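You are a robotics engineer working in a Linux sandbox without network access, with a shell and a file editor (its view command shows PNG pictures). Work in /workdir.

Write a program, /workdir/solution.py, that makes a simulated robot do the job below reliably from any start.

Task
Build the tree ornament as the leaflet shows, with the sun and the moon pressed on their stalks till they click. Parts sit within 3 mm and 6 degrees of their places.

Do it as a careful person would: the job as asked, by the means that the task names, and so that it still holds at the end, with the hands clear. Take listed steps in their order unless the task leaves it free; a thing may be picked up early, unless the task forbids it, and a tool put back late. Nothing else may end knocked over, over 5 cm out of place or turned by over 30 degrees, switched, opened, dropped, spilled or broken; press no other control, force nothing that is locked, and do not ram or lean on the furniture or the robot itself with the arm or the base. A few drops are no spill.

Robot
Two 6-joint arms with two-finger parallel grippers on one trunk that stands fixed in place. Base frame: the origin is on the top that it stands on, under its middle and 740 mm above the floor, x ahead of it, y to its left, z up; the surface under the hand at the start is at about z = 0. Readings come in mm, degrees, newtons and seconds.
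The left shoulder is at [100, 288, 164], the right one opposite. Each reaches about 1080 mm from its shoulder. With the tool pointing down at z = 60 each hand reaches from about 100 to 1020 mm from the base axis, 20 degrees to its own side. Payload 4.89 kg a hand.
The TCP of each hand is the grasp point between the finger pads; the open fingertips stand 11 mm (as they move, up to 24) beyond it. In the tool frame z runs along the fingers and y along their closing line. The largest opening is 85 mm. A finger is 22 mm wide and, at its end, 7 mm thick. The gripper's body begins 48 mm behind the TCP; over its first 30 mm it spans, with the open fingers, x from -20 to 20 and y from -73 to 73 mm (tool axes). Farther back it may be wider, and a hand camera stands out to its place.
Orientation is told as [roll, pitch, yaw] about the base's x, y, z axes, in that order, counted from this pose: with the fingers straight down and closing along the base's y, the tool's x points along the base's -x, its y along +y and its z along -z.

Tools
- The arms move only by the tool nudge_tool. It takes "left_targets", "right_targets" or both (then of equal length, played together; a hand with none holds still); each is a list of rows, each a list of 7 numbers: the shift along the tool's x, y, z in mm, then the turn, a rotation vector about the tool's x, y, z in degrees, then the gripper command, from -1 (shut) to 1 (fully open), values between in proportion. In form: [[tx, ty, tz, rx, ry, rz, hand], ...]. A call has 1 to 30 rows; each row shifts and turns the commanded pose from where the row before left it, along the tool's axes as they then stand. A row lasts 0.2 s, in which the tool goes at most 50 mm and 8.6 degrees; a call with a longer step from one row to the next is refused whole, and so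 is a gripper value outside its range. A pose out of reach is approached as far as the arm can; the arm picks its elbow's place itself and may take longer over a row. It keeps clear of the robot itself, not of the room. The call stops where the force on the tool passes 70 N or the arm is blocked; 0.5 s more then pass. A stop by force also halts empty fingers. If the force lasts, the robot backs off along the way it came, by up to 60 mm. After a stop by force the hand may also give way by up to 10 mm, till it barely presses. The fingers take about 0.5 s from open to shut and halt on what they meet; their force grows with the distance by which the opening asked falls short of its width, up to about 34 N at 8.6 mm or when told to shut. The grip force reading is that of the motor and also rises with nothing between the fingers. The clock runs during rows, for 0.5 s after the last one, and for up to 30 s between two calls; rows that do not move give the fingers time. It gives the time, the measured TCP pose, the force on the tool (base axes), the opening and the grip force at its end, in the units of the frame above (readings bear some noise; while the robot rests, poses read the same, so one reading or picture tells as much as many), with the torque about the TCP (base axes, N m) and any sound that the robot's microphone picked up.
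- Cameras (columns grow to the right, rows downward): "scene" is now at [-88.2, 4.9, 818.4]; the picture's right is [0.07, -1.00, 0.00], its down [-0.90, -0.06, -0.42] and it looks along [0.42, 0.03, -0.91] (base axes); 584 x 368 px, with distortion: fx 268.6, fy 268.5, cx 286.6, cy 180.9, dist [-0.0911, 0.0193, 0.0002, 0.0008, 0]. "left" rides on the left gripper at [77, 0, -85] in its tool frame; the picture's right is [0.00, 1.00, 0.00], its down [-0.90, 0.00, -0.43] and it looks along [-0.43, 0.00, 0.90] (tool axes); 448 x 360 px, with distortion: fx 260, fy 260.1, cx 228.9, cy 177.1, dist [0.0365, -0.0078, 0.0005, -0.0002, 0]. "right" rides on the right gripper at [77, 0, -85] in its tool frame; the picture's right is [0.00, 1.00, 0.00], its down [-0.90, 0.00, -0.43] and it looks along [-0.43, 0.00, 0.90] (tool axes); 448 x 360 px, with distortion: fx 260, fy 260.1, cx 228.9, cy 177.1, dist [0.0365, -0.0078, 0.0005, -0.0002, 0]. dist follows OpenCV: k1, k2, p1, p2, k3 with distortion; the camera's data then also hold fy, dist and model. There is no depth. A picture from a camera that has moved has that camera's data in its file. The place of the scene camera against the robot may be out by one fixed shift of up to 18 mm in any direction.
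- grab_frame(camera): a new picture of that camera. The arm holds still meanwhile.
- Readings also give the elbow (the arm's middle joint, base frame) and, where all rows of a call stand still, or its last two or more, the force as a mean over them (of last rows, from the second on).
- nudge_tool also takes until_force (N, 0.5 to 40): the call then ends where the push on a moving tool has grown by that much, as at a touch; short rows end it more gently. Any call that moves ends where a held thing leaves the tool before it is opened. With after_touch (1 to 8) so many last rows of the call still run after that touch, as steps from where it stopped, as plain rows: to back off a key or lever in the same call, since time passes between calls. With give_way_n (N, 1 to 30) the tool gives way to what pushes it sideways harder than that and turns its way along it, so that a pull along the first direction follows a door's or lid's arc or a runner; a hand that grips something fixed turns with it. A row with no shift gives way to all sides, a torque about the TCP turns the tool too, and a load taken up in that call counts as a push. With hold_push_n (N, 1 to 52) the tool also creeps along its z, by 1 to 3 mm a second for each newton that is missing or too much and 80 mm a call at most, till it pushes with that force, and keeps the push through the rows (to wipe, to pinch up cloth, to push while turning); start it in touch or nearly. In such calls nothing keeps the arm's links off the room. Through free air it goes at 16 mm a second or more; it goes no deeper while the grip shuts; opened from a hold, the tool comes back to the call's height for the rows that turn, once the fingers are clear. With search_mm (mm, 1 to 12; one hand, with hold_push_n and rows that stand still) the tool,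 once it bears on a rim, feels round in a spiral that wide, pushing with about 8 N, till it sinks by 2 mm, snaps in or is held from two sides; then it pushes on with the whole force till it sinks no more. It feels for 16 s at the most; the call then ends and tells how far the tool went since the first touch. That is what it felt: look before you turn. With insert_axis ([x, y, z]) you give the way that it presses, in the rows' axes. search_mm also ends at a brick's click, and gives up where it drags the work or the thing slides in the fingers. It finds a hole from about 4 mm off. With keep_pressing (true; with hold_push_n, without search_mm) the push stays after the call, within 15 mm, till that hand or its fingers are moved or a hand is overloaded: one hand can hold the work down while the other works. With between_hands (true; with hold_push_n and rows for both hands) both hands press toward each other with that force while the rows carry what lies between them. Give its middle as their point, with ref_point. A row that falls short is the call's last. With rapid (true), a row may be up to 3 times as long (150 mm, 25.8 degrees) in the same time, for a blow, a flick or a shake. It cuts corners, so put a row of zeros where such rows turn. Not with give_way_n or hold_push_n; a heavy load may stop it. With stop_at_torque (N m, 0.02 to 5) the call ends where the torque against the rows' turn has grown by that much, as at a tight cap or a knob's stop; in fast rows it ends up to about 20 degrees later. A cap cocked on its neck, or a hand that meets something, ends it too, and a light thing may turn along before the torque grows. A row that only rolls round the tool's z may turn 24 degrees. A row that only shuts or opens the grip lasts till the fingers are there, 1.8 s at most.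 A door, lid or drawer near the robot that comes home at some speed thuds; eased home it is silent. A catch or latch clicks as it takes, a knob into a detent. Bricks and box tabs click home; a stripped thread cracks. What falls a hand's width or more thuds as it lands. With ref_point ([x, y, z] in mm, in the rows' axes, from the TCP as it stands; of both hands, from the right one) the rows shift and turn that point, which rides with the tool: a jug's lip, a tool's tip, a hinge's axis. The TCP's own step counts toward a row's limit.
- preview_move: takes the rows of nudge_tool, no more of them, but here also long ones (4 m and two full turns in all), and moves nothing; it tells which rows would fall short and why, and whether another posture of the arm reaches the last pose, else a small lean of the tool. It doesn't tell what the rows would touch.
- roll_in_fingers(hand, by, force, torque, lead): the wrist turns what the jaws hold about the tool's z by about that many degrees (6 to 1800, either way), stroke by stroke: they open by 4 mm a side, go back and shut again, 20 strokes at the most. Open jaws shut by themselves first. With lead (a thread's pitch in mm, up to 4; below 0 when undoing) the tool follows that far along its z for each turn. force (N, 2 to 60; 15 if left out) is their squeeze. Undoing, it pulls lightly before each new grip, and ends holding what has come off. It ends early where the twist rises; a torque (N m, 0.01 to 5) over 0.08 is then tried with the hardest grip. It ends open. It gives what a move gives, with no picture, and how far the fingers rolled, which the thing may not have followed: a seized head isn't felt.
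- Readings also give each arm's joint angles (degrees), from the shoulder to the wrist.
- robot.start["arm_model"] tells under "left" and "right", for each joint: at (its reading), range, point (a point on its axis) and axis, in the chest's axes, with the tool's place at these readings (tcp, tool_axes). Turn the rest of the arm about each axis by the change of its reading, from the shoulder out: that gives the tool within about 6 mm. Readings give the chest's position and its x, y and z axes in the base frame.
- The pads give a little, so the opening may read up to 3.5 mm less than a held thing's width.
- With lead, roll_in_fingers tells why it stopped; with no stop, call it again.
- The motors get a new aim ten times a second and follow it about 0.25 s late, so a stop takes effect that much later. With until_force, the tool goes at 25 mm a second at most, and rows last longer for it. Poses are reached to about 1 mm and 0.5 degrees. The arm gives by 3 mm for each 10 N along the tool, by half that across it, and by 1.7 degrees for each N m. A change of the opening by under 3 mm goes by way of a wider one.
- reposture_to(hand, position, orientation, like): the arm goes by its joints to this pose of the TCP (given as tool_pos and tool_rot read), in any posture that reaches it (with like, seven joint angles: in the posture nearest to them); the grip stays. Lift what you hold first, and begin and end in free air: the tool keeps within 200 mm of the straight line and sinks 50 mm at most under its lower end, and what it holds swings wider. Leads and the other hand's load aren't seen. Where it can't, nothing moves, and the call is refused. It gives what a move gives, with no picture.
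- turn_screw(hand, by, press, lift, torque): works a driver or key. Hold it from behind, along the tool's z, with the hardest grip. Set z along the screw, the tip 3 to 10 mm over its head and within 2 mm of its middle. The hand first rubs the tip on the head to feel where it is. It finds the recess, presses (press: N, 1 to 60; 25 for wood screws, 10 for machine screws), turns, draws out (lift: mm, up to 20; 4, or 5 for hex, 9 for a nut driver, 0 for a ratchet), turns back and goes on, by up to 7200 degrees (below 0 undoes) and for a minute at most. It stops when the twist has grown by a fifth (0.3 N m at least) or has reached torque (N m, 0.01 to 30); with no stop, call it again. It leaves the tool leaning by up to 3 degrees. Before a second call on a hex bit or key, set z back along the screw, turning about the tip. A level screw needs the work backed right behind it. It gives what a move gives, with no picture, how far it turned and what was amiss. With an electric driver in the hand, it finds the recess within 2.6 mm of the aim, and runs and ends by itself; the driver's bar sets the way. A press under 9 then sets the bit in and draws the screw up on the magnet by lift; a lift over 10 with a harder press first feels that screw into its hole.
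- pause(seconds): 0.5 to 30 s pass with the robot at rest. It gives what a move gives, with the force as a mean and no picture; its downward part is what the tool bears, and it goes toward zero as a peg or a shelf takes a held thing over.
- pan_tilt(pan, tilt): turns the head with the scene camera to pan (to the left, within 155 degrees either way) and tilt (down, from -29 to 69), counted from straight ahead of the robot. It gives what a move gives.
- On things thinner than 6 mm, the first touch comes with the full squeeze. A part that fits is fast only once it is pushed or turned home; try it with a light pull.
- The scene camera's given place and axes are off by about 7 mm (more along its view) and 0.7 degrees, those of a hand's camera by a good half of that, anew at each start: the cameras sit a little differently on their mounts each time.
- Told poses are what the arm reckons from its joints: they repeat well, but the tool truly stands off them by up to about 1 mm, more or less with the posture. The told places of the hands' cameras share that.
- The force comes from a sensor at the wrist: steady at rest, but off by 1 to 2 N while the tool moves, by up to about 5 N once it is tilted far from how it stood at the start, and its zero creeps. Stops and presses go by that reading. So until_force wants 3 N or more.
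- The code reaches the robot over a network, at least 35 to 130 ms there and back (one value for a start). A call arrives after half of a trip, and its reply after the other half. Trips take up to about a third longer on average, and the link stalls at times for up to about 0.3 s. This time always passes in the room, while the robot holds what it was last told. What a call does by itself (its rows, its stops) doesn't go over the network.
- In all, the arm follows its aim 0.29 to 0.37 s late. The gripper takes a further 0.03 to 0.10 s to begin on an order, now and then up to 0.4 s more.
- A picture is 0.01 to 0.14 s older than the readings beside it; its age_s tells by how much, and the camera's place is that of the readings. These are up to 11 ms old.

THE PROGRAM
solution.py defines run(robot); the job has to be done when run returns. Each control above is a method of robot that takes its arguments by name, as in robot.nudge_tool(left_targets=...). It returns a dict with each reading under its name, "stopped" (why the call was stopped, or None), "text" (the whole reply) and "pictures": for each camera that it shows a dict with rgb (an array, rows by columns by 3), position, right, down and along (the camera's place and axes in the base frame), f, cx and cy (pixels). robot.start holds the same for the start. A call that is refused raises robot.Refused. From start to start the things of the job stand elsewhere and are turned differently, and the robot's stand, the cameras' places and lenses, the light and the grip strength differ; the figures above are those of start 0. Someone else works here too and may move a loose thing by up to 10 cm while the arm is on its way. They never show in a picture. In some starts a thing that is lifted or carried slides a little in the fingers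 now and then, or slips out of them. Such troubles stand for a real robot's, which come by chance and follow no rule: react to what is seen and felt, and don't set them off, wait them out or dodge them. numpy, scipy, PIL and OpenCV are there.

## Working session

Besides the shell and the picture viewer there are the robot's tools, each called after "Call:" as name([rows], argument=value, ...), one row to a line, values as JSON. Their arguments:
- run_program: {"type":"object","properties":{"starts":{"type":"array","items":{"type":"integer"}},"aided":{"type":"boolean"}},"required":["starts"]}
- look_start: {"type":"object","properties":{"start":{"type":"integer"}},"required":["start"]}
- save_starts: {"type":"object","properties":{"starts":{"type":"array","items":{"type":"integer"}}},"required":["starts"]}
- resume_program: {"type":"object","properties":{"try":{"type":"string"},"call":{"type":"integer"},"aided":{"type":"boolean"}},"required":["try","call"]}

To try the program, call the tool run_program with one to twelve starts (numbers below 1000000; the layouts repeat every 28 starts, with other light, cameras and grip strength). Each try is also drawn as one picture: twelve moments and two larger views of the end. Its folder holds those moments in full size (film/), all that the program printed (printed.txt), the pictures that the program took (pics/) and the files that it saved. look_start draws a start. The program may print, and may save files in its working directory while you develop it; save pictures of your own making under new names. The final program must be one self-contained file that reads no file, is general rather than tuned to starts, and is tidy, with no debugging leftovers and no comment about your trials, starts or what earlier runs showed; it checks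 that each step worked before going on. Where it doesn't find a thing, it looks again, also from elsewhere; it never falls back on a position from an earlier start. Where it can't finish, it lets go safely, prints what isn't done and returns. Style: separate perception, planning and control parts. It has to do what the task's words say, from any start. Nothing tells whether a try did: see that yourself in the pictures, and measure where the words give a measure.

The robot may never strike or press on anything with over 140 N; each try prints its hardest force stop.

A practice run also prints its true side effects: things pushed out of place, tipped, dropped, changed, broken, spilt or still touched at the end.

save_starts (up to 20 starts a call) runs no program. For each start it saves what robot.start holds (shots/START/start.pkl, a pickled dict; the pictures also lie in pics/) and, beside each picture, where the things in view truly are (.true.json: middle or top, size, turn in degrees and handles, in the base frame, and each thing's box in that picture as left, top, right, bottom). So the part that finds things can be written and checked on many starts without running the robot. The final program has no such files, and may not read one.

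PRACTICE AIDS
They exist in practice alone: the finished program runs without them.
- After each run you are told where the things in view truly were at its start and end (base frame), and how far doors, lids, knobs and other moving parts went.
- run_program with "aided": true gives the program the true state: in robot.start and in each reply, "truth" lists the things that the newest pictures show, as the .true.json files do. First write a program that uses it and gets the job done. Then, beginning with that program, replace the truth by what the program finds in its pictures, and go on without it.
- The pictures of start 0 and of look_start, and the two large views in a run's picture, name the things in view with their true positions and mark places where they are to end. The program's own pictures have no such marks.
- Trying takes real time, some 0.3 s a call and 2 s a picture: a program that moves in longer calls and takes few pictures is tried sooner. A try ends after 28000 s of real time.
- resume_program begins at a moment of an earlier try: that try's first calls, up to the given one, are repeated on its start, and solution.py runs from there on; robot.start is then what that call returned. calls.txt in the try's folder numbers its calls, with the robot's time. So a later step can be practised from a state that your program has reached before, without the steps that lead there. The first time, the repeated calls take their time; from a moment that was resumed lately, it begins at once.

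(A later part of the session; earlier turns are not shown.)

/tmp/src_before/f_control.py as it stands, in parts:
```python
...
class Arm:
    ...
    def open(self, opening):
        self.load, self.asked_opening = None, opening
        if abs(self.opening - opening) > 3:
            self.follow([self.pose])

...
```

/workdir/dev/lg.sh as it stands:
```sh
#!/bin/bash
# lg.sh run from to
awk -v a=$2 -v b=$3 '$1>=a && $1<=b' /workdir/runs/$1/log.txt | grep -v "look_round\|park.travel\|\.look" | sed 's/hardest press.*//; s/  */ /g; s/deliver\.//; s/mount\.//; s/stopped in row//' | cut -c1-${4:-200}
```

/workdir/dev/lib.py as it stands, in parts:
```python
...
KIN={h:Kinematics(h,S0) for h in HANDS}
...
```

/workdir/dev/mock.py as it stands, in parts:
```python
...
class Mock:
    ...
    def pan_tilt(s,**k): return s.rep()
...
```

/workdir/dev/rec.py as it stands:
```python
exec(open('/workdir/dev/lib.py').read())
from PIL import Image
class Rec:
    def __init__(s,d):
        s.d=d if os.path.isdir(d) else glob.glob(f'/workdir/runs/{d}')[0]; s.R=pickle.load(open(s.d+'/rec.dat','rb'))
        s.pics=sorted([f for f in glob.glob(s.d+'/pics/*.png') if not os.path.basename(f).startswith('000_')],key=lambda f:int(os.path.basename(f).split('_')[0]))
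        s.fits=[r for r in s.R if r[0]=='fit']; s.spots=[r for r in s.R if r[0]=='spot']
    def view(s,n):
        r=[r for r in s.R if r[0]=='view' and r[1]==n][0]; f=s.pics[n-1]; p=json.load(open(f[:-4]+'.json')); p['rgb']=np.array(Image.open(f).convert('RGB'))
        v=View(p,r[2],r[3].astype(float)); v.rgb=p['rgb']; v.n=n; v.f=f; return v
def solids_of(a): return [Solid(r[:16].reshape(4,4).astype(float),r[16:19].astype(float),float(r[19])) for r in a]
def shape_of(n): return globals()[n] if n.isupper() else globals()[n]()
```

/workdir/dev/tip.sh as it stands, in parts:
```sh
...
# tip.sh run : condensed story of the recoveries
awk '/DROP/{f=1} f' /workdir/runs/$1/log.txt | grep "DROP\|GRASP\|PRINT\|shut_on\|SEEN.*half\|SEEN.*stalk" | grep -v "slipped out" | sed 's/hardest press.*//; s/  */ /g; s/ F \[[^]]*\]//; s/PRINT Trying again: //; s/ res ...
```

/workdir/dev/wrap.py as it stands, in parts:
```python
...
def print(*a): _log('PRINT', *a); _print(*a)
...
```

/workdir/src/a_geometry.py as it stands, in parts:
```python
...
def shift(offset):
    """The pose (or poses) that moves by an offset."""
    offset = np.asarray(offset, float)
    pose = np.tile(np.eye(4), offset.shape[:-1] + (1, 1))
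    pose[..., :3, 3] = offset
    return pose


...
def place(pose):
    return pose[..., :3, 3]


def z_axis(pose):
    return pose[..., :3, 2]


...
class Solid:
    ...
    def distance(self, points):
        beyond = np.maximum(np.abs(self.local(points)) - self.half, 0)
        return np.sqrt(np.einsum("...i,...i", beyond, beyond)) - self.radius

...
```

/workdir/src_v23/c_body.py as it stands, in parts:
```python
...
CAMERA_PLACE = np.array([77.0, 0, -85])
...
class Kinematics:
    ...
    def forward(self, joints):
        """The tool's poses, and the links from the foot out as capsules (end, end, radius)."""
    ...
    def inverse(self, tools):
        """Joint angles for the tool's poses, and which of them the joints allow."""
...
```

Call:
run_program(starts=[108,115,116,118,82,83,109,119], aided=true)

```text
start 108: the program ran to its end; ended at 974 s after 451 calls; force stops 0; side effects: none; picture: runs/027_start108/film.png
truly, at the start (base frame, mm): tall wooden tree half middle [435.0, 180.0, 66.0], turned -90.0 degrees; green resin tree half middle [435.0, -240.0, 72.0], turned -90.0 degrees; short wooden tree half middle [245.0, 180.0, 53.0], turned -90.0 degrees; teal resin tree half middle [245.0, -240.0, 54.0], turned -90.0 degrees; tall wooden tree half middle [340.0, 180.0, 66.0], turned -90.0 degrees; green resin tree half middle [340.0, -240.0, 72.0], turned -90.0 degrees; long walnut stalk middle [295.0, -325.0, 86.0], turned -90.0 degrees; short walnut stalk middle [295.0, 265.0, 66.0], turned -90.0 degrees; orange sun ball middle [152.0, -223.0, 17.0], turned 23.0 degrees; white moon ball middle [246.0, -350.0, 27.0], turned -87.0 degrees; ornament leaflet middle [619.0, -20.0, 133.0], turned -94.0 degrees; red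 t-shirt middle [618.0, 377.0, 31.0], its own corners (two of the hem, then the upper outer ends) [[695.0, 384.0, 1.0], [623.0, 374.0, 1.0], [567.0, 478.0, 1.0], [672.0, 302.0, 1.0]], the middle of its top edge [533.0, 401.0, 5.0], 20% lying open; blue ornament base middle [337.0, -30.0, 28.0], turned -90.0 degrees; ornament parts board middle [335.0, -30.0, 15.0], turned -90.0 degrees
truly, at the end (base frame, mm): tall wooden tree half middle [316.0, 65.0, 77.0], turned -90.0 degrees; green resin tree half middle [316.0, -125.0, 98.0], turned -180.0 degrees; short wooden tree half middle [308.0, -30.0, 64.0], turned -90.0 degrees; teal resin tree half middle [308.0, -31.0, 80.0], turned 0.0 degrees; tall wooden tree half middle [316.0, -125.0, 77.0], turned -90.0 degrees; green resin tree half middle [316.0, 65.0, 98.0], turned 0.0 degrees; long walnut stalk middle [377.0, 18.0, 97.0], turned -30.0 degrees; short walnut stalk middle [377.0, -78.0, 77.0], turned -120.0 degrees; orange sun ball middle [377.0, 18.0, 178.0], turned 38.0 degrees; white moon ball middle [377.0, -78.0, 133.0], turned -42.0 degrees; red t-shirt middle [618.0, 377.0, 31.0], its own corners (two of the hem, then the upper outer ends) [[695.0, 384.0, 1.0], [623.0, 374.0, 1.0], [567.0, 478.0, 1.0], [672.0, 302.0, 1.0]], the middle of its top edge [533.0, 401.0, 5.0], 20% lying open
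Trying again: the teal resin half slipped out of the fingers.
Trying again: the left resin half slipped out of the fingers.
Trying again: the left resin half did not go into its seat.
Trying again: the right resin half slipped out of the fingers.

start 115: the program ran to its end; ended at 996 s after 454 calls; force stops 0; side effects: none; picture: runs/027_start115/film.png
truly, at the start (base frame, mm): tall wooden tree half middle [335.0, 230.0, 66.0], turned -90.0 degrees; green resin tree half middle [335.0, -190.0, 72.0], turned -90.0 degrees; short wooden tree half middle [145.0, 230.0, 53.0], turned -90.0 degrees; teal resin tree half middle [145.0, -190.0, 54.0], turned -90.0 degrees; tall wooden tree half middle [240.0, 230.0, 66.0], turned -90.0 degrees; green resin tree half middle [240.0, -190.0, 72.0], turned -90.0 degrees; long walnut stalk middle [195.0, -275.0, 86.0], turned -90.0 degrees; orange sun ball middle [105.0, -34.0, 31.0], turned 98.0 degrees; white moon ball middle [179.0, -225.0, 27.0], turned -21.0 degrees; ornament leaflet middle [531.0, 27.0, 133.0], turned -91.0 degrees; red t-shirt middle [518.0, 427.0, 31.0], its own corners (two of the hem, then the upper outer ends) [[595.0, 434.0, 1.0], [523.0, 424.0, 1.0], [467.0, 528.0, 1.0], [572.0, 352.0, 1.0]], the middle of its top edge [433.0, 451.0, 5.0], 20% lying open; blue ornament base middle [237.0, 20.0, 28.0], turned -90.0 degrees; ornament parts board middle [235.0, 20.0, 15.0], turned -90.0 degrees
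truly, at the end (base frame, mm): tall wooden tree half middle [217.0, 115.0, 77.0], turned -90.0 degrees; green resin tree half middle [218.0, -75.0, 98.0], turned -180.0 degrees; short wooden tree half middle [209.0, 20.0, 64.0], turned -90.0 degrees; teal resin tree half middle [209.0, 20.0, 80.0], turned 180.0 degrees; tall wooden tree half middle [218.0, -75.0, 77.0], turned -90.0 degrees; green resin tree half middle [216.0, 115.0, 98.0], turned 180.0 degrees; long walnut stalk middle [277.0, 68.0, 97.0], turned -31.0 degrees; short walnut stalk middle [277.0, -28.0, 77.0], turned -150.0 degrees; orange sun ball middle [277.0, 68.0, 178.0], turned 82.0 degrees; white moon ball middle [277.0, -28.0, 133.0], turned -7.0 degrees; red t-shirt middle [518.0, 427.0, 31.0], its own corners (two of the hem, then the upper outer ends) [[595.0, 434.0, 1.0], [523.0, 424.0, 1.0], [467.0, 528.0, 1.0], [572.0, 352.0, 1.0]], the middle of its top edge [433.0, 451.0, 5.0], 20% lying open
Trying again: the teal resin half slipped out of the fingers.
Trying again: the left resin half slipped out of the fingers.
Trying again: the left resin half has to be taken another way.
Trying again: the right resin half slipped out of the fingers.

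start 116: the program ran to its end; ended at 1127 s after 520 calls; force stops 0; side effects: none; picture: runs/027_start116/film.png
truly, at the start (base frame, mm): tall wooden tree half middle [335.0, 230.0, 66.0], turned -90.0 degrees; green resin tree half middle [335.0, -190.0, 72.0], turned -90.0 degrees; short wooden tree half middle [145.0, 230.0, 53.0], turned -90.0 degrees; teal resin tree half middle [145.0, -190.0, 54.0], turned -90.0 degrees; tall wooden tree half middle [240.0, 230.0, 66.0], turned -90.0 degrees; green resin tree half middle [240.0, -190.0, 72.0], turned -90.0 degrees; long walnut stalk middle [195.0, -275.0, 86.0], turned -90.0 degrees; short walnut stalk middle [195.0, 315.0, 66.0], turned -90.0 degrees; orange sun ball middle [34.0, 136.0, 17.0], turned -107.0 degrees; white moon ball middle [296.0, -269.0, 27.0], turned 3.0 degrees; ornament leaflet middle [516.0, 29.0, 133.0], turned -90.0 degrees; blue ornament base middle [237.0, 20.0, 28.0], turned -90.0 degrees; red t-shirt middle [518.0, 427.0, 31.0], its own corners (two of the hem, then the upper outer ends) [[595.0, 434.0, 1.0], [523.0, 424.0, 1.0], [467.0, 528.0, 1.0], [572.0, 352.0, 1.0]], the middle of its top edge [433.0, 451.0, 5.0], 20% lying open; ornament parts board middle [235.0, 20.0, 15.0], turned -90.0 degrees
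truly, at the end (base frame, mm): tall wooden tree half middle [216.0, 114.0, 77.0], turned -91.0 degrees; green resin tree half middle [214.0, -76.0, 98.0], turned 179.0 degrees; short wooden tree half middle [206.0, 19.0, 64.0], turned -91.0 degrees; teal resin tree half middle [206.0, 19.0, 80.0], turned 179.0 degrees; tall wooden tree half middle [214.0, -76.0, 77.0], turned -91.0 degrees; green resin tree half middle [216.0, 114.0, 98.0], turned -1.0 degrees; long walnut stalk middle [275.0, 67.0, 97.0], turned -32.0 degrees; short walnut stalk middle [274.0, -30.0, 77.0], turned -147.0 degrees; orange sun ball middle [275.0, 67.0, 178.0], turned -73.0 degrees; white moon ball middle [274.0, -30.0, 133.0], turned 50.0 degrees; red t-shirt middle [518.0, 427.0, 31.0], its own corners (two of the hem, then the upper outer ends) [[595.0, 434.0, 1.0], [523.0, 424.0, 1.0], [467.0, 528.0, 1.0], [572.0, 352.0, 1.0]], the middle of its top edge [433.0, 451.0, 5.0], 20% lying open
Trying again: the sun slipped out of the fingers.
Trying again: the sun has to be taken another way.
Trying again: the sun slipped out of the fingers.
Trying again: the teal resin half slipped out of the fingers.
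Trying again: the left resin half slipped out of the fingers.
Trying again: the right resin half slipped out of the fingers.

start 118: the program ran to its end; ended at 929 s after 445 calls; force stops 0; side effects: none; picture: runs/027_start118/film.png
truly, at the start (base frame, mm): tall wooden tree half middle [385.0, 180.0, 66.0], turned -90.0 degrees; green resin tree half middle [385.0, -240.0, 72.0], turned -90.0 degrees; short wooden tree half middle [195.0, 180.0, 53.0], turned -90.0 degrees; teal resin tree half middle [195.0, -240.0, 54.0], turned -90.0 degrees; tall wooden tree half middle [290.0, 180.0, 66.0], turned -90.0 degrees; green resin tree half middle [290.0, -240.0, 72.0], turned -90.0 degrees; long walnut stalk middle [245.0, -325.0, 86.0], turned -90.0 degrees; short walnut stalk middle [245.0, 265.0, 66.0], turned -90.0 degrees; orange sun ball middle [83.0, 77.0, 17.0], turned 95.0 degrees; white moon ball middle [404.0, 87.0, 27.0], turned 18.0 degrees; ornament leaflet middle [554.0, -65.0, 133.0], turned -87.0 degrees; red t-shirt middle [568.0, 377.0, 31.0], its own corners (two of the hem, then the upper outer ends) [[645.0, 384.0, 1.0], [573.0, 374.0, 1.0], [517.0, 478.0, 1.0], [622.0, 302.0, 1.0]], the middle of its top edge [483.0, 401.0, 5.0], 20% lying open; blue ornament base middle [287.0, -30.0, 28.0], turned -90.0 degrees; ornament parts board middle [285.0, -30.0, 15.0], turned -90.0 degrees
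truly, at the end (base frame, mm): tall wooden tree half middle [265.0, 65.0, 77.0], turned -90.0 degrees; green resin tree half middle [265.0, -125.0, 98.0], turned 0.0 degrees; short wooden tree half middle [258.0, -30.0, 64.0], turned -90.0 degrees; teal resin tree half middle [257.0, -29.0, 80.0], turned 0.0 degrees; tall wooden tree half middle [265.0, -125.0, 77.0], turned -90.0 degrees; green resin tree half middle [265.0, 65.0, 98.0], turned 180.0 degrees; long walnut stalk middle [326.0, 18.0, 97.0], turned -31.0 degrees; short walnut stalk middle [326.0, -77.0, 77.0], turned -120.0 degrees; orange sun ball middle [326.0, 18.0, 178.0], turned 112.0 degrees; white moon ball middle [326.0, -77.0, 133.0], turned 3.0 degrees; red t-shirt middle [568.0, 377.0, 31.0], its own corners (two of the hem, then the upper outer ends) [[645.0, 384.0, 1.0], [573.0, 374.0, 1.0], [517.0, 478.0, 1.0], [622.0, 302.0, 1.0]], the middle of its top edge [483.0, 401.0, 5.0], 20% lying open; ornament leaflet middle [555.0, -65.0, 133.0], turned -87.0 degrees
Trying again: the teal resin half slipped out of the fingers.
Trying again: the left resin half slipped out of the fingers.
Trying again: the right resin half slipped out of the fingers.

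start 82: the program ran to its end; ended at 845 s after 404 calls; force stops 0; side effects: none; picture: runs/027_start82/film.png
truly, at the start (base frame, mm): tall wooden tree half middle [335.0, 230.0, 66.0], turned -90.0 degrees; green resin tree half middle [335.0, -190.0, 72.0], turned -90.0 degrees; short wooden tree half middle [145.0, 230.0, 53.0], turned -90.0 degrees; teal resin tree half middle [145.0, -190.0, 54.0], turned -90.0 degrees; tall wooden tree half middle [240.0, 230.0, 66.0], turned -90.0 degrees; green resin tree half middle [240.0, -190.0, 72.0], turned -90.0 degrees; long walnut stalk middle [195.0, -275.0, 86.0], turned -90.0 degrees; short walnut stalk middle [195.0, 315.0, 66.0], turned -90.0 degrees; orange sun ball middle [93.0, -141.0, 31.0], turned 65.0 degrees; white moon ball middle [62.0, 197.0, 13.0], turned -91.0 degrees; ornament leaflet middle [502.0, 18.0, 133.0], turned -88.0 degrees; red t-shirt middle [518.0, 427.0, 31.0], its own corners (two of the hem, then the upper outer ends) [[595.0, 434.0, 1.0], [523.0, 424.0, 1.0], [467.0, 528.0, 1.0], [572.0, 352.0, 1.0]], the middle of its top edge [433.0, 451.0, 5.0], 20% lying open; blue ornament base middle [237.0, 20.0, 28.0], turned -90.0 degrees; ornament parts board middle [235.0, 20.0, 15.0], turned -90.0 degrees
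truly, at the end (base frame, mm): tall wooden tree half middle [217.0, 115.0, 77.0], turned -90.0 degrees; green resin tree half middle [216.0, -74.0, 98.0], turned 0.0 degrees; short wooden tree half middle [208.0, 20.0, 64.0], turned -90.0 degrees; teal resin tree half middle [208.0, 21.0, 80.0], turned -180.0 degrees; tall wooden tree half middle [216.0, -74.0, 77.0], turned -90.0 degrees; green resin tree half middle [217.0, 115.0, 98.0], turned 180.0 degrees; long walnut stalk middle [277.0, 68.0, 97.0], turned -33.0 degrees; short walnut stalk middle [277.0, -28.0, 77.0], turned -147.0 degrees; orange sun ball middle [277.0, 68.0, 178.0], turned 64.0 degrees; white moon ball middle [277.0, -28.0, 133.0], turned -92.0 degrees; red t-shirt middle [518.0, 427.0, 31.0], its own corners (two of the hem, then the upper outer ends) [[595.0, 434.0, 1.0], [523.0, 424.0, 1.0], [467.0, 528.0, 1.0], [572.0, 352.0, 1.0]], the middle of its top edge [433.0, 451.0, 5.0], 20% lying open
Trying again: the teal resin half slipped out of the fingers.
Trying again: the left resin half slipped out of the fingers.
Trying again: the right resin half slipped out of the fingers.
Trying again: the right resin half did not go into its seat.

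start 83: the program ran to its end; ended at 953 s after 448 calls; force stops 0; side effects: none; picture: runs/027_start83/film.png
truly, at the start (base frame, mm): tall wooden tree half middle [385.0, 180.0, 66.0], turned -90.0 degrees; green resin tree half middle [385.0, -240.0, 72.0], turned -90.0 degrees; short wooden tree half middle [195.0, 180.0, 53.0], turned -90.0 degrees; teal resin tree half middle [195.0, -240.0, 54.0], turned -90.0 degrees; tall wooden tree half middle [290.0, 180.0, 66.0], turned -90.0 degrees; green resin tree half middle [290.0, -240.0, 72.0], turned -90.0 degrees; long walnut stalk middle [245.0, -325.0, 86.0], turned -90.0 degrees; short walnut stalk middle [245.0, 265.0, 66.0], turned -90.0 degrees; orange sun ball middle [199.0, 251.0, 31.0], turned 84.0 degrees; white moon ball middle [111.0, 221.0, 13.0], turned -106.0 degrees; ornament leaflet middle [568.0, -59.0, 133.0], turned -91.0 degrees; red t-shirt middle [568.0, 377.0, 31.0], its own corners (two of the hem, then the upper outer ends) [[645.0, 384.0, 1.0], [573.0, 374.0, 1.0], [517.0, 478.0, 1.0], [622.0, 302.0, 1.0]], the middle of its top edge [483.0, 401.0, 5.0], 20% lying open; blue ornament base middle [287.0, -30.0, 28.0], turned -90.0 degrees; ornament parts board middle [285.0, -30.0, 15.0], turned -90.0 degrees
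truly, at the end (base frame, mm): tall wooden tree half middle [266.0, 65.0, 77.0], turned -90.0 degrees; green resin tree half middle [266.0, -125.0, 98.0], turned 180.0 degrees; short wooden tree half middle [259.0, -30.0, 64.0], turned -90.0 degrees; teal resin tree half middle [259.0, -30.0, 80.0], turned -180.0 degrees; tall wooden tree half middle [266.0, -125.0, 77.0], turned -90.0 degrees; green resin tree half middle [266.0, 65.0, 98.0], turned -180.0 degrees; long walnut stalk middle [327.0, 18.0, 97.0], turned -30.0 degrees; short walnut stalk middle [327.0, -78.0, 77.0], turned -120.0 degrees; orange sun ball middle [327.0, 18.0, 178.0], turned 68.0 degrees; white moon ball middle [327.0, -78.0, 133.0], turned -107.0 degrees; red t-shirt middle [568.0, 377.0, 31.0], its own corners (two of the hem, then the upper outer ends) [[645.0, 384.0, 1.0], [573.0, 374.0, 1.0], [517.0, 478.0, 1.0], [622.0, 302.0, 1.0]], the middle of its top edge [483.0, 401.0, 5.0], 20% lying open; ornament leaflet middle [568.0, -59.0, 133.0], turned -91.0 degrees
Trying again: the teal resin half slipped out of the fingers.
Trying again: the left resin half slipped out of the fingers.
Trying again: the right resin half slipped out of the fingers.

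start 109: the program ran to its end; ended at 1022 s after 472 calls; force stops 0; side effects: none; picture: runs/027_start109/film.png
truly, at the start (base frame, mm): tall wooden tree half middle [335.0, 180.0, 66.0], turned -90.0 degrees; green resin tree half middle [335.0, -240.0, 72.0], turned -90.0 degrees; short wooden tree half middle [145.0, 180.0, 53.0], turned -90.0 degrees; teal resin tree half middle [145.0, -240.0, 54.0], turned -90.0 degrees; tall wooden tree half middle [240.0, 180.0, 66.0], turned -90.0 degrees; green resin tree half middle [240.0, -240.0, 72.0], turned -90.0 degrees; long walnut stalk middle [195.0, -325.0, 86.0], turned -90.0 degrees; short walnut stalk middle [195.0, 265.0, 66.0], turned -90.0 degrees; orange sun ball middle [46.0, 108.0, 17.0], turned -43.0 degrees; white moon ball middle [236.0, -376.0, 13.0], turned -86.0 degrees; ornament leaflet middle [514.0, -16.0, 133.0], turned -89.0 degrees; red t-shirt middle [518.0, 377.0, 31.0], its own corners (two of the hem, then the upper outer ends) [[595.0, 384.0, 1.0], [523.0, 374.0, 1.0], [467.0, 478.0, 1.0], [572.0, 302.0, 1.0]], the middle of its top edge [433.0, 401.0, 5.0], 20% lying open; blue ornament base middle [237.0, -30.0, 28.0], turned -90.0 degrees; ornament parts board middle [235.0, -30.0, 15.0], turned -90.0 degrees
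truly, at the end (base frame, mm): tall wooden tree half middle [216.0, 65.0, 77.0], turned -90.0 degrees; green resin tree half middle [218.0, -125.0, 98.0], turned 180.0 degrees; short wooden tree half middle [209.0, -30.0, 64.0], turned -90.0 degrees; teal resin tree half middle [209.0, -30.0, 80.0], turned 0.0 degrees; tall wooden tree half middle [218.0, -125.0, 77.0], turned -90.0 degrees; green resin tree half middle [216.0, 65.0, 98.0], turned 0.0 degrees; long walnut stalk middle [277.0, 18.0, 97.0], turned -30.0 degrees; short walnut stalk middle [277.0, -78.0, 77.0], turned -121.0 degrees; orange sun ball middle [277.0, 18.0, 178.0], turned -13.0 degrees; white moon ball middle [277.0, -78.0, 133.0], turned 50.0 degrees; red t-shirt middle [518.0, 377.0, 31.0], its own corners (two of the hem, then the upper outer ends) [[595.0, 384.0, 1.0], [523.0, 374.0, 1.0], [467.0, 478.0, 1.0], [572.0, 302.0, 1.0]], the middle of its top edge [433.0, 401.0, 5.0], 20% lying open
Trying again: the moon has to be taken another way.
Trying again: the teal resin half slipped out of the fingers.
Trying again: the left resin half slipped out of the fingers.
Trying again: the right resin half slipped out of the fingers.

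start 119: the program ran to its end; ended at 1031 s after 480 calls; force stops 0; side effects: none; picture: runs/027_start119/film.png
truly, at the start (base frame, mm): tall wooden tree half middle [385.0, 130.0, 66.0], turned -90.0 degrees; green resin tree half middle [385.0, -290.0, 72.0], turned -90.0 degrees; short wooden tree half middle [195.0, 130.0, 53.0], turned -90.0 degrees; teal resin tree half middle [195.0, -290.0, 54.0], turned -90.0 degrees; tall wooden tree half middle [290.0, 130.0, 66.0], turned -90.0 degrees; green resin tree half middle [290.0, -290.0, 72.0], turned -90.0 degrees; long walnut stalk middle [245.0, -375.0, 86.0], turned -90.0 degrees; short walnut stalk middle [245.0, 215.0, 66.0], turned -90.0 degrees; orange sun ball middle [358.0, 222.0, 31.0], turned -69.0 degrees; white moon ball middle [340.0, -456.0, 13.0], turned -134.0 degrees; ornament leaflet middle [552.0, -77.0, 133.0], turned -89.0 degrees; red t-shirt middle [568.0, 327.0, 31.0], its own corners (two of the hem, then the upper outer ends) [[645.0, 334.0, 1.0], [573.0, 324.0, 1.0], [517.0, 428.0, 1.0], [622.0, 252.0, 1.0]], the middle of its top edge [483.0, 351.0, 5.0], 20% lying open; blue ornament base middle [287.0, -80.0, 28.0], turned -90.0 degrees; ornament parts board middle [285.0, -80.0, 15.0], turned -90.0 degrees
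truly, at the end (base frame, mm): tall wooden tree half middle [267.0, 15.0, 77.0], turned -90.0 degrees; green resin tree half middle [267.0, -175.0, 98.0], turned -179.0 degrees; short wooden tree half middle [259.0, -80.0, 64.0], turned -90.0 degrees; teal resin tree half middle [259.0, -80.0, 80.0], turned 0.0 degrees; tall wooden tree half middle [267.0, -175.0, 77.0], turned -90.0 degrees; green resin tree half middle [268.0, 15.0, 98.0], turned 180.0 degrees; long walnut stalk middle [327.0, -32.0, 97.0], turned -30.0 degrees; short walnut stalk middle [327.0, -129.0, 77.0], turned -122.0 degrees; orange sun ball middle [327.0, -32.0, 178.0], turned -100.0 degrees; white moon ball middle [327.0, -129.0, 133.0], turned -19.0 degrees; red t-shirt middle [568.0, 327.0, 31.0], its own corners (two of the hem, then the upper outer ends) [[645.0, 334.0, 1.0], [573.0, 324.0, 1.0], [517.0, 428.0, 1.0], [622.0, 252.0, 1.0]], the middle of its top edge [483.0, 351.0, 5.0], 20% lying open; ornament leaflet middle [552.0, -77.0, 133.0], turned -89.0 degrees
Trying again: the moon has to be taken another way.
Trying again: the teal resin half slipped out of the fingers.
Trying again: the left resin half slipped out of the fingers.
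Trying again: the right resin half slipped out of the fingers.
```

```bash
cd /workdir && python dev/sum.py 027 | sed 's/[0-9]*:slide([a-z]* resin[^)]*) //g; s/[0-9]*:LEFT THE //g; s/[0-9]*:[a-z]* resin half SLIP//g' | cut -c1-620; grep -n "sun" runs/027_start116/log.txt | sed 's/hardest press.*//; s/  */ /g' | cut -d: -f2- | cut -c1-210 | head -50
```

```text
027_start82 404 844s CPU 144 FAIL F8    381:search 382:right resin half did not go into its seat.
027_start83 448 953s CPU 161 FAIL F12 159:search 208:search  241:fit(TEAL_RESIN 0.50) 278:fit(TEAL_RESIN 0.55)   410:slide(right resin half [ 0.3  0.7 -2.7] draw_back.line)
027_start108 451 974s CPU 164 FAIL F8 158:search  274:fit(TEAL_RESIN 0.50)  355:search 356:left resin half did not go into its seat. 364:fit(GREEN_RESIN 0.53)  414:slide(right resin half [ 1.  -0.5 -2.8] draw_back.line)
027_start109 472 1022s CPU 167 FAIL F8 102:moon has to be taken another way. 182:search 231:search   
027_start115 454 996s CPU 156 FAIL F5 207:search  261:fit(TEAL_RESIN 0.53)  356:left resin half has to be taken another way.  416:slide(right resin half [ 0.3 -0.8 -2.7] draw_back.line)
027_start116 520 1127s CPU 178 FAIL F10 46:search 132:sun SLIP 156:sun has to be taken another way. 184:slide(sun [20.1 -0.  45.7] set_down.travel) 185:sun SLIP 211:LEANT 213:LEANT 243:search 292:search  325:fit(TEAL_RESIN 0.52)   483:slide(right resin half [ 0.8  0.2 -2.9] draw_back.line)
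027_start118 445 929s CPU 165 FAIL F11 100:err(ornament base [-1.5 -1.4  0.6]) 160:search 182:err(ornament base [-2.3 -1.   0.6]) 185:search 210:search 218:err(left wooden half [ 0.1 -2.7 -1.6])   357:fit(GREEN_RESIN 0.52)  434:err(ornament base [-2.4 -0.6  1.3])
027_start119 480 1031s CPU 203 FAIL F10 41:slide(short stalk [0.7 0.3 5.1] insert.travel) 46:search 102:moon has to be taken another way. 129:fit(MOON 0.50) 129:fit(MOON 0.52) 180:fit(SHORT_WOOD 0.51) 215:search   
124 234s SEEN sun [ 34. 135.8 17.4] tilt 0.0 ERR [ 0. -0.2 0.4] ttilt 0
130 244s l take.draw_back.line [ 33.6 136.1 70.4] F [ 0. 0.1 -0.4] op 37.2 29.5 sun [ 33.6 136.1 60.3] tilt 0.1 ERR [-0.4 0.1 -0.7] ttilt 0 
131 247s l deliver.insert.travel [242.4 65.4 202.3] F [-0.2 0. 0.1] op 0.0 22.0 sun [242.4 65.4 192.2] tilt 0.1 ERR [180.4 -7.6 175.2] ttilt 131 stopped in row 10 the held thing left the tool
132 248s PRINT Trying again: the sun slipped out of the fingers.
146 273s SEEN sun [60.8 72.4 19.7] tilt 0.0 ERR [-1.2 -0.6 2.7] ttilt 131
152 285s l take.draw_back.line [69.1 76.6 72.8] F [-0.6 -3.6 3. ] op 37.5 29.6 sun [61.9 72.5 60.3] tilt 135.1 ERR [-0.1 0.5 -0.7] ttilt 131 
153 291s l deliver.set_down.travel [199.9 58.1 108.5] F [ 2.3 1.2 -1.9] op 37.5 29.9 sun [210.3 67.9 104.1] tilt 36.2 ERR [-0.7 -0.1 0.1] ttilt 34 
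154 295s l set_down.lower_and_release.line [200.5 57.9 64.7] F [ 2.4 1.8 -0.8] op 37.5 29.7 sun [210.9 67.7 60.3] tilt 36.2 ERR [-1.1 -0.3 0.3] ttilt 34 stopped in row 16 TOUCH
156 298s PRINT Trying again: the sun has to be taken another way.
169 326s SEEN sun [217.2 68. 60. ] tilt 0.0 ERR [-0.8 -1. 1. ] ttilt 54
175 341s l take.draw_back.line [217.4 67.7 113.6] F [ 0. 0.1 -0.3] op 37.2 30.0 sun [217.4 67.7 103.5] tilt 0.2 ERR [-1.6 -0.3 1.5] ttilt 53 
176 345s l deliver.inspect_grip.travel [308.4 28.4 381.1] F [-0.6 -3.1 2.6] op 37.2 30.1 sun [311. 18.7 380.1] tilt 84.1 ERR [-2. 0.7 -0.9] ttilt 52 
183 358s SEEN sun [311.9 18.6 380.2] tilt 84.1 ERR [-1.1 0.6 -0.8] ttilt 52
184 369s l deliver.set_down.travel [347.2 118.7 86.6] F [ 0.6 1.5 -1.6] op 0.0 18.1 sun [355.1 118. 78.7] tilt 31.8 ERR [20.1 -0. 45.7] ttilt 9 
185 370s PRINT Trying again: the sun slipped out of the fingers.
199 399s SEEN sun [334.9 117.3 33.1] tilt 0.0 ERR [-0.1 -0.7 0.1] ttilt 9
205 412s l take.draw_back.line [334.7 117.4 86.5] F [-0.5 -0.2 -0.2] op 36.8 29.5 sun [334.7 117.4 76.4] tilt 0.1 ERR [-0.3 -0.6 0.4] ttilt 9 
206 415s l deliver.inspect_grip.travel [351.8 66.9 383.3] F [-0.9 -2.4 1.6] op 36.8 30.0 sun [354.3 57.7 380.2] tilt 71.8 ERR [-0.7 0.7 0.2] ttilt 71 
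213 430s SEEN sun [355.2 56.4 380.2] tilt 71.8 ERR [ 0.2 -0.6 0.2] ttilt 71
214 439s l deliver.insert.travel [273.7 67.3 226.8] F [ 0.2 0.4 -1. ] op 36.8 29.6 sun [276.2 67.6 215.6] tilt 0.5 ERR [ 0.2 -0.4 -0.4] ttilt 1 
215 440s l deliver.insert.line [274.6 68.3 225.5] F [-0.4 0.3 -0.7] op 36.8 30.0 sun [277.2 68.7 214.3] tilt 0.2 ERR [ 0.2 -0.3 -0.7] ttilt 1 
217 442s l insert.push_home.line [272.6 66.4 210.5] F [ 0. 0.7 -0.2] op 36.8 29.6 sun [275.2 66.8 199.3] tilt 0.2 ERR [ 0.2 -0.2 -0.7] ttilt 1 
218 444s l insert.push_home.line [272.7 65.8 188.3] F [-0.2 -0.3 0.5] op 36.8 29.9 sun [275.3 66.2 177.1] tilt 0.2 ERR [ 0.3 0.2 -0.9] ttilt 1 heard: snap stopped in row 10 TOUCH
226 454s SEEN sun [276.1 67. 177.4] tilt 0.1 ERR [ 0.1 -1. -0.6] ttilt 0
```

```bash
cd /workdir && awk '$1>=206 && $1<=216' runs/027_start116/log.txt | grep -v "FIT SUN" | sed 's/  */ /g' | cut -c1-420; grep -l leant runs/02*/log.txt; echo; grep "Base\|ornament base" runs/027_start118/log.txt | cut -c1-150 | head -14
```

```text
206 415s l deliver.inspect_grip.travel [351.8 66.9 383.3] F [-0.9 -2.4 1.6] op 36.8 30.0 sun [354.3 57.7 380.2] tilt 71.8 ERR [-0.7 0.7 0.2] ttilt 71 
207 419s r look_round.look.travel [339.2 -13.2 412.1] F [1.7 1.1 1. ] op 85.2 0.0 
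208 420s r look_round.look_round.look [339.3 -13.2 412.2] F [1.4 0.8 1.2] op 85.2 0.1 
210 424s r look_round.look.travel [402.5 3.9 413.7] F [1.2 0.5 1.1] op 85.2 0.1 
211 425s r look_round.look_round.look [401.7 3.8 413.9] F [1.7 0.1 1.4] op 85.2 0.1 the right forearm leant on something, up to 23 N
213 430s r give_room.park.travel [ 452.1 -339.7 399.6] F [ 0.1 0.2 -0.5] op 85.2 0.1 the right forearm leant on something, up to 23 N
213 430s SEEN sun [355.2 56.4 380.2] tilt 71.8 ERR [ 0.2 -0.6 0.2] ttilt 71
213 430s SOCKET 72
214 439s l deliver.insert.travel [273.7 67.3 226.8] F [ 0.2 0.4 -1. ] op 36.8 29.6 sun [276.2 67.6 215.6] tilt 0.5 ERR [ 0.2 -0.4 -0.4] ttilt 1 
215 440s l deliver.insert.line [274.6 68.3 225.5] F [-0.4 0.3 -0.7] op 36.8 30.0 sun [277.2 68.7 214.3] tilt 0.2 ERR [ 0.2 -0.3 -0.7] ttilt 1 
216 440s FIT Base [54] agree 0.87 moved [-1.2 -0.9 -0.3] [-0. -0. -0.]
216 440s SEEN ornament base [235. 19.2 28. ] tilt 0.1 ERR [ 0. -0.8 -0. ] ttilt 0
runs/027_start116/log.txt

4 5s SPOT Base 1 [290. -40.   0.]
7 12s SPOT Base 2 [281. -26.   0.]
16 24s FIT Base [2, 3, 4, 5] agree 0.98 moved [ 3.2 -3.4 -0.5] [ 0.  0. -0.] mount [-2.9  3.7  2.5] [ 0.1 -0.1 -0. ]
16 24s SEEN ornament base [286.5 -29.7  27.5] tilt 0.0 ERR [-0.5  0.3 -0.5] ttilt 0
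20 34s SPOT Base 6 [280. -32.   0.]
29 46s FIT Base [6, 7, 8, 9] agree 0.97 moved [3.9 1.5 1. ] [-0.   0.  -2.6] mount [0.5 2.  2.3] [-0.3  0.2 -0.1]
29 46s SEEN ornament base [285.9 -30.9  29. ] tilt 0.0 ERR [-1.1 -0.9  1. ] ttilt 0
43 74s FIT Base [12] agree 0.92 moved [ 0.  -0.4 -0.1] [ 0.1 -0.   0.1]
43 74s SEEN ornament base [285.9 -31.3  29. ] tilt 0.0 ERR [-1.1 -1.3  1. ] ttilt 0
68 120s FIT Base [17] agree 0.99 moved [ 0.3  1.4 -1.4] [-0.  -0.  -0.5]
68 120s SEEN ornament base [286.2 -29.9  27.6] tilt 0.0 ERR [-0.8  0.1 -0.4] ttilt 0
100 173s FIT Base [25] agree 0.92 moved [-0.8 -1.5  1. ] [0.  0.1 0.5]
100 173s SEEN ornament base [285.5 -31.4  28.6] tilt 0.1 ERR [-1.5 -1.4  0.6] ttilt 0
133 233s FIT Base [33] agree 0.94 moved [ 0.3 -0.1  0.4] [0. 0. 0.]
```

```bash
cd /workdir && cat > dev/t52.py <<'P'
exec(open('/workdir/dev/rec.py').read())
R=Rec('027_start116')
f=[r for r in R.fits if r[1]==213][0]; print(f[2]); so=solids_of(f[6])
for n in f[2]:
    v=R.view(n); C=shift(CAMERA_PLACE); C[:3,:3]=np.c_[[0,1,0],[-.903,0,-.43],[-.43,0,.903]]; tool=v.told@inv(C)
    K=KIN['right']; j=K.inverse(tool)[0]; print(v.f,place(tool),z_axis(tool),j)
    for (a,b,r) in K.forward(j)[1][3:]:
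        P=np.linspace(a[0],b[0],30); d=np.array([s.distance(P)-r for s in so]); i,k=np.unravel_index(d.argmin(),d.shape); print('  ',a[0].round(),b[0].round(),r,'gap',d.min().round(1),'at',k,place(so[i].pose).round(),so[i].half)
P
OMP_NUM_THREADS=1 python dev/t52.py; ls runs/027_start116/film
```

```text
[52, 53]
/workdir/runs/027_start116/pics/244_right.png [339.91 -13.01 412.41] [ 0.26  0.96 -0.11] [[ 10.   -12.6  139.73 202.61  25.69 -13.39]]
   [  36. -284.  164.] [ -55. -300.  578.] 50 gap 97.0 at 0 [ 144. -191.   82.] [ 3.  18.2 12. ]
   [ -36. -409.  578.] [ -57. -291.  578.] 55 gap 219.3 at 29 [-82.   0. 450.] [  0.     0.   359.59]
   [ -33. -429.  578.] [ 275. -375.  342.] 38 gap 232.0 at 29 [ 239. -191.  110.] [ 3.   21.3  18.35]
   [ 279. -395.  342.] [ 254. -257.  342.] 40 gap 178.0 at 29 [ 239. -191.  110.] [ 3.   21.3  18.35]
   [ 248. -251.  322.] [ 278. -245.  439.] 40 gap 157.6 at 0 [ 239. -191.  110.] [ 3.   21.3  18.35]
   [ 273. -265.  441.] [ 293. -188.  432.] 40 gap 265.8 at 29 [ 334. -191.  110.] [ 3.   21.3  18.35]
/workdir/runs/027_start116/pics/247_right.png [401.73   3.8  414.11] [-0.7   0.71 -0.1 ] [[  12.73   19.95   73.95   14.6    32.57 -170.97]]
   [  30. -285.  164.] [ 171. -253.  563.] 50 gap 102.4 at 0 [ 144. -191.   82.] [ 3.  18.2 12. ]
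   [ 195. -362.  563.] [ 169. -245.  563.] 55 gap 286.3 at 29 [-120.    0.  830.] [80. 60. 70.]
   [ 200. -381.  563.] [ 581. -295.  537.] 38 gap 29.8 at 29 [ 942.   17. 1000.] [ 292.5 2000.  1000. ]
   [ 586. -314.  537.] [ 555. -178.  537.] 40 gap 23.4 at 0 [ 942.   17. 1000.] [ 292.5 2000.  1000. ]
   [ 550. -172.  556.] [ 571. -167.  438.] 40 gap 37.9 at 29 [ 942.   17. 1000.] [ 292.5 2000.  1000. ]
   [ 586. -181.  440.] [ 529. -125.  432.] 40 gap 23.9 at 0 [ 942.   17. 1000.] [ 292.5 2000.  1000. ]
00_0s.png
01_31s.png
02_77s.png
03_140s.png
04_203s.png
05_281s.png
06_353s.png
07_466s.png
08_679s.png
09_850s.png
10_993s.png
11_1127s.png
```

```bash
cd /workdir && cat > dev/t53.py <<'P'
exec(open('/workdir/dev/rec.py').read())
R=Rec('027_start116'); last=None
for f in R.fits:
    t=[(x['centre'],x['yaw']) for x in f[8] if x['name'].startswith('blue')]
    if t and t!=last: print(f[1],t); last=t
print({x['name'] for f in R.fits for x in f[8]})
P
OMP_NUM_THREADS=1 python dev/t53.py; cat > solution.py <<'P'
def run(robot):
    for pan in (0,-45,45):
        robot.pan_tilt(pan=pan, tilt=15); robot.grab_frame(camera='scene')
P
```

```text
16 [([237.0, 20.0, 28.0], -90.0)]
54 [([235.0, 20.0, 28.0], -91.0)]
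251 [([234.0, 19.0, 28.0], -91.0)]
{'short wooden tree half', 'white moon ball', 'long walnut stalk', 'orange sun ball', 'blue ornament base', 'tall wooden tree half', 'red t-shirt', 'teal resin tree half', 'ornament leaflet', 'short walnut stalk', 'green resin tree half', 'ornament parts board'}
```

Call:
run_program(starts=[116], aided=true)

```text
start 116: the program ran to its end; ended at 6 s after 6 calls; force stops 0; side effects: none; picture: runs/028_start116/film.png
truly, at the start (base frame, mm): tall wooden tree half middle [335.0, 230.0, 66.0], turned -90.0 degrees; green resin tree half middle [335.0, -190.0, 72.0], turned -90.0 degrees; short wooden tree half middle [145.0, 230.0, 53.0], turned -90.0 degrees; teal resin tree half middle [145.0, -190.0, 54.0], turned -90.0 degrees; tall wooden tree half middle [240.0, 230.0, 66.0], turned -90.0 degrees; green resin tree half middle [240.0, -190.0, 72.0], turned -90.0 degrees; long walnut stalk middle [195.0, -275.0, 86.0], turned -90.0 degrees; short walnut stalk middle [195.0, 315.0, 66.0], turned -90.0 degrees; orange sun ball middle [34.0, 136.0, 17.0], turned -107.0 degrees; white moon ball middle [296.0, -269.0, 27.0], turned 3.0 degrees; ornament leaflet middle [516.0, 29.0, 133.0], turned -90.0 degrees; blue ornament base middle [237.0, 20.0, 28.0], turned -90.0 degrees; red t-shirt middle [518.0, 427.0, 31.0], its own corners (two of the hem, then the upper outer ends) [[595.0, 434.0, 1.0], [523.0, 424.0, 1.0], [467.0, 528.0, 1.0], [572.0, 352.0, 1.0]], the middle of its top edge [433.0, 451.0, 5.0], 20% lying open; ornament parts board middle [235.0, 20.0, 15.0], turned -90.0 degrees
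truly, at the end (base frame, mm): tall wooden tree half middle [335.0, 230.0, 66.0], turned -90.0 degrees; tall wooden tree half middle [240.0, 230.0, 66.0], turned -90.0 degrees; short walnut stalk middle [195.0, 315.0, 66.0], turned -90.0 degrees; ornament leaflet middle [516.0, 29.0, 133.0], turned -90.0 degrees; blue ornament base middle [237.0, 20.0, 28.0], turned -90.0 degrees; red t-shirt middle [518.0, 427.0, 31.0], its own corners (two of the hem, then the upper outer ends) [[595.0, 434.0, 1.0], [523.0, 424.0, 1.0], [467.0, 528.0, 1.0], [572.0, 352.0, 1.0]], the middle of its top edge [433.0, 451.0, 5.0], 20% lying open; ornament parts board middle [235.0, 20.0, 15.0], turned -90.0 degrees
```

```bash
cd /workdir && cp solution_final_a.py solution.py; python - <<'P'
import glob,cv2,numpy as np
fs=sorted(glob.glob('runs/028_start116/pics/*scene.png')); print(fs)
ims=[cv2.imread(f) for f in fs if '000_' not in f]
ims=ims[-3:] if len(ims)<6 else ims[1::2]
cv2.imwrite('v/m.png',np.hstack([ims[2],ims[0],ims[1]]))
P
dev/lg.sh 027_start116 42 48 200
```

```text
['runs/028_start116/pics/000_scene.png', 'runs/028_start116/pics/002_scene.png', 'runs/028_start116/pics/004_scene.png', 'runs/028_start116/pics/006_scene.png']
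42 78s l insert.line [277.2 -30.7 148.7] F [ 0.3 0. -0.2] op 11.5 30.2 short stalk [277. -28.4 120.1] tilt 0.4 ERR [-1. -1.4 0.1] ttilt 0 
43 78s FIT Base [12] agree 0.98 moved [-0.2 0.2 -0.1] [ 0. -0. -0.]
43 78s SEEN ornament base [236.8 19.4 28.1] tilt 0.0 ERR [-0.2 -0.6 0.1] ttilt 0
44 80s l insert.push_home.line [277.1 -31.1 132.3] F [0.7 0.2 0. ] op 11.5 29.3 short stalk [277.2 -28.8 103.7] tilt 0.2 ERR [-0.8 -1.8 -0.3] ttilt 0 
45 82s l insert.push_home.line [277. -31.8 118.8] F [ 0.1 0.3 -0.3] op 11.5 30.2 short stalk [277.1 -29.5 90.2] tilt 0.2 ERR [-0.9 -1.5 0.2] ttilt 0  8 TOUCH
46 101s l insert.push_home.feel_for_hole [276.9 -29.7 105. ] F [-7.1 -3.3 5.8] op 11.5 29.7 short stalk [276.2 -27.8 76.4] tilt 1.7 ERR [-0.8 -1.8 -0.6] ttilt 4 the left tool went since the first touc
47 103s l insert.release [276.7 -29.7 105. ] F [ 0.2 -0.2 -0.1] op 19.5 0.1 
48 105s l insert.line [279.7 -28.6 162.4] F [ 0.6 0.2 -0.6] op 19.5 0.0 
```

View /workdir/v/m.png

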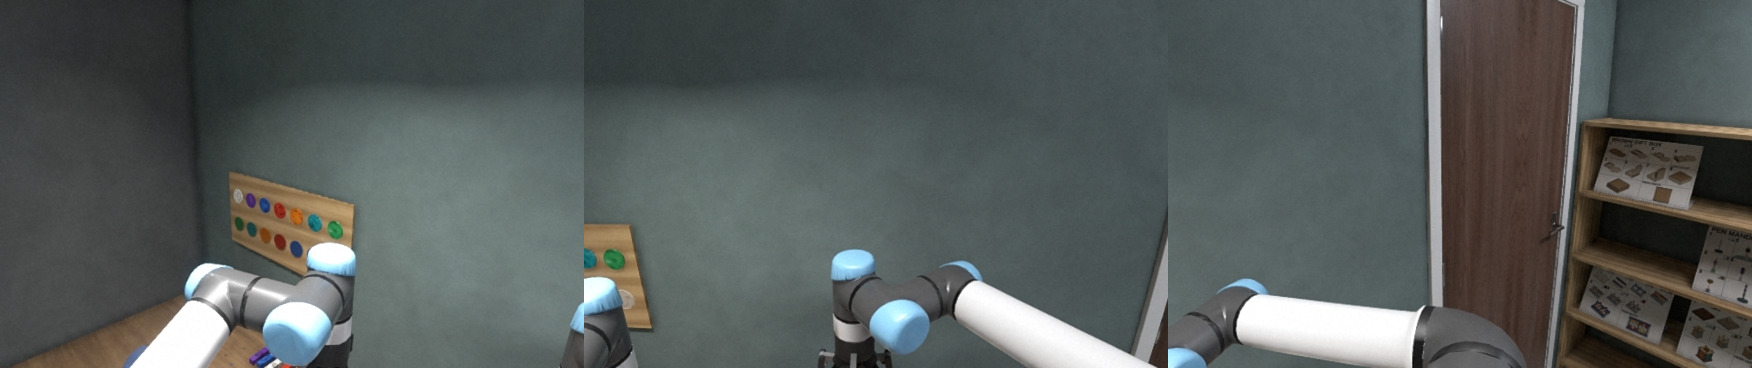

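```bash
cd /workdir && cat > solution.py <<'P'
def run(robot):
    print(robot.start['text'])
    print([r for r in robot.start['arm_model']['right']['range']])
    robot.pan_tilt(pan=-15, tilt=28); robot.grab_frame(camera='scene')
P
```

```text
(no output)
```

Call:
resume_program(try="027_start116", call=211, aided=true)

```text
start 116: the program ran to its end; ended at 427 s after 2 calls; force stops 0; side effects: grove ball0 is still touched; picture: runs/029_start116/film.png
truly, at the start (base frame, mm): tall wooden tree half middle [335.0, 230.0, 66.0], turned -90.0 degrees; green resin tree half middle [335.0, -190.0, 72.0], turned -90.0 degrees; short wooden tree half middle [145.0, 230.0, 53.0], turned -90.0 degrees; teal resin tree half middle [145.0, -190.0, 54.0], turned -90.0 degrees; tall wooden tree half middle [240.0, 230.0, 66.0], turned -90.0 degrees; green resin tree half middle [240.0, -190.0, 72.0], turned -90.0 degrees; long walnut stalk middle [195.0, -275.0, 86.0], turned -90.0 degrees; short walnut stalk middle [195.0, 315.0, 66.0], turned -90.0 degrees; orange sun ball middle [34.0, 136.0, 17.0], turned -107.0 degrees; white moon ball middle [296.0, -269.0, 27.0], turned 3.0 degrees; ornament leaflet middle [516.0, 29.0, 133.0], turned -90.0 degrees; blue ornament base middle [237.0, 20.0, 28.0], turned -90.0 degrees; red t-shirt middle [518.0, 427.0, 31.0], its own corners (two of the hem, then the upper outer ends) [[595.0, 434.0, 1.0], [523.0, 424.0, 1.0], [467.0, 528.0, 1.0], [572.0, 352.0, 1.0]], the middle of its top edge [433.0, 451.0, 5.0], 20% lying open; ornament parts board middle [235.0, 20.0, 15.0], turned -90.0 degrees
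truly, at the end (base frame, mm): tall wooden tree half middle [335.0, 230.0, 66.0], turned -90.0 degrees; tall wooden tree half middle [240.0, 230.0, 66.0], turned -90.0 degrees; short walnut stalk middle [275.0, -29.0, 77.0], turned -147.0 degrees; orange sun ball middle [355.0, 57.0, 380.0], turned -51.0 degrees; ornament leaflet middle [516.0, 29.0, 133.0], turned -90.0 degrees; blue ornament base middle [235.0, 20.0, 28.0], turned -91.0 degrees; ornament parts board middle [235.0, 20.0, 15.0], turned -90.0 degrees
time: 425.0
left_tool_pos: [351.8, 66.9, 383.1]
left_tool_rot: [-71.8, -0.3, 15.0]
left_ft_force: [-1.1, -2.4, 1.6]
left_mean force: [-1.19, -2.24, 1.79]
left_moment: [0.35, 0.06, 0.18]
left_opening: 36.8
left_grip_force: 30.0
left_joint angles: [-0.7, -31.1, 0.0, 140.3, 146.1, 23.0, 38.9]
left_elbow: [-160.0, 410.1, 528.2]
right_tool_pos: [401.7, 3.8, 413.9]
right_tool_rot: [-0.2, -84.3, 135.1]
right_ft_force: [1.7, 0.1, 1.4]
right_mean force: [1.66, 0.06, 1.36]
right_moment: [0.0, -0.09, 0.26]
right_opening: 85.2
right_grip_force: 0.0
right_joint angles: [12.7, 20.0, 0.0, 73.9, 14.6, 32.6, -171.0]
right_elbow: [200.2, -381.1, 562.8]
right joints allow a turn about the tool's z of: [340.0, 0.0]
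the right forearm leant on something, up to 23 N
chest position: [-0.1, 0.1, 163.9]
chest axes: [[1.0, 0.0, 0.0002], [0.0, 1.0, 0.0002], [-0.0002, -0.0002, 1.0]]
head pan, tilt: [0.1, 66.1]
[[-170.0, 170.0], [-95.0, 112.0], [0.0, 0.0], [2.0, 164.0], [-66.0, 273.0], [-170.0, 170.0], [-175.0, 175.0]]
```

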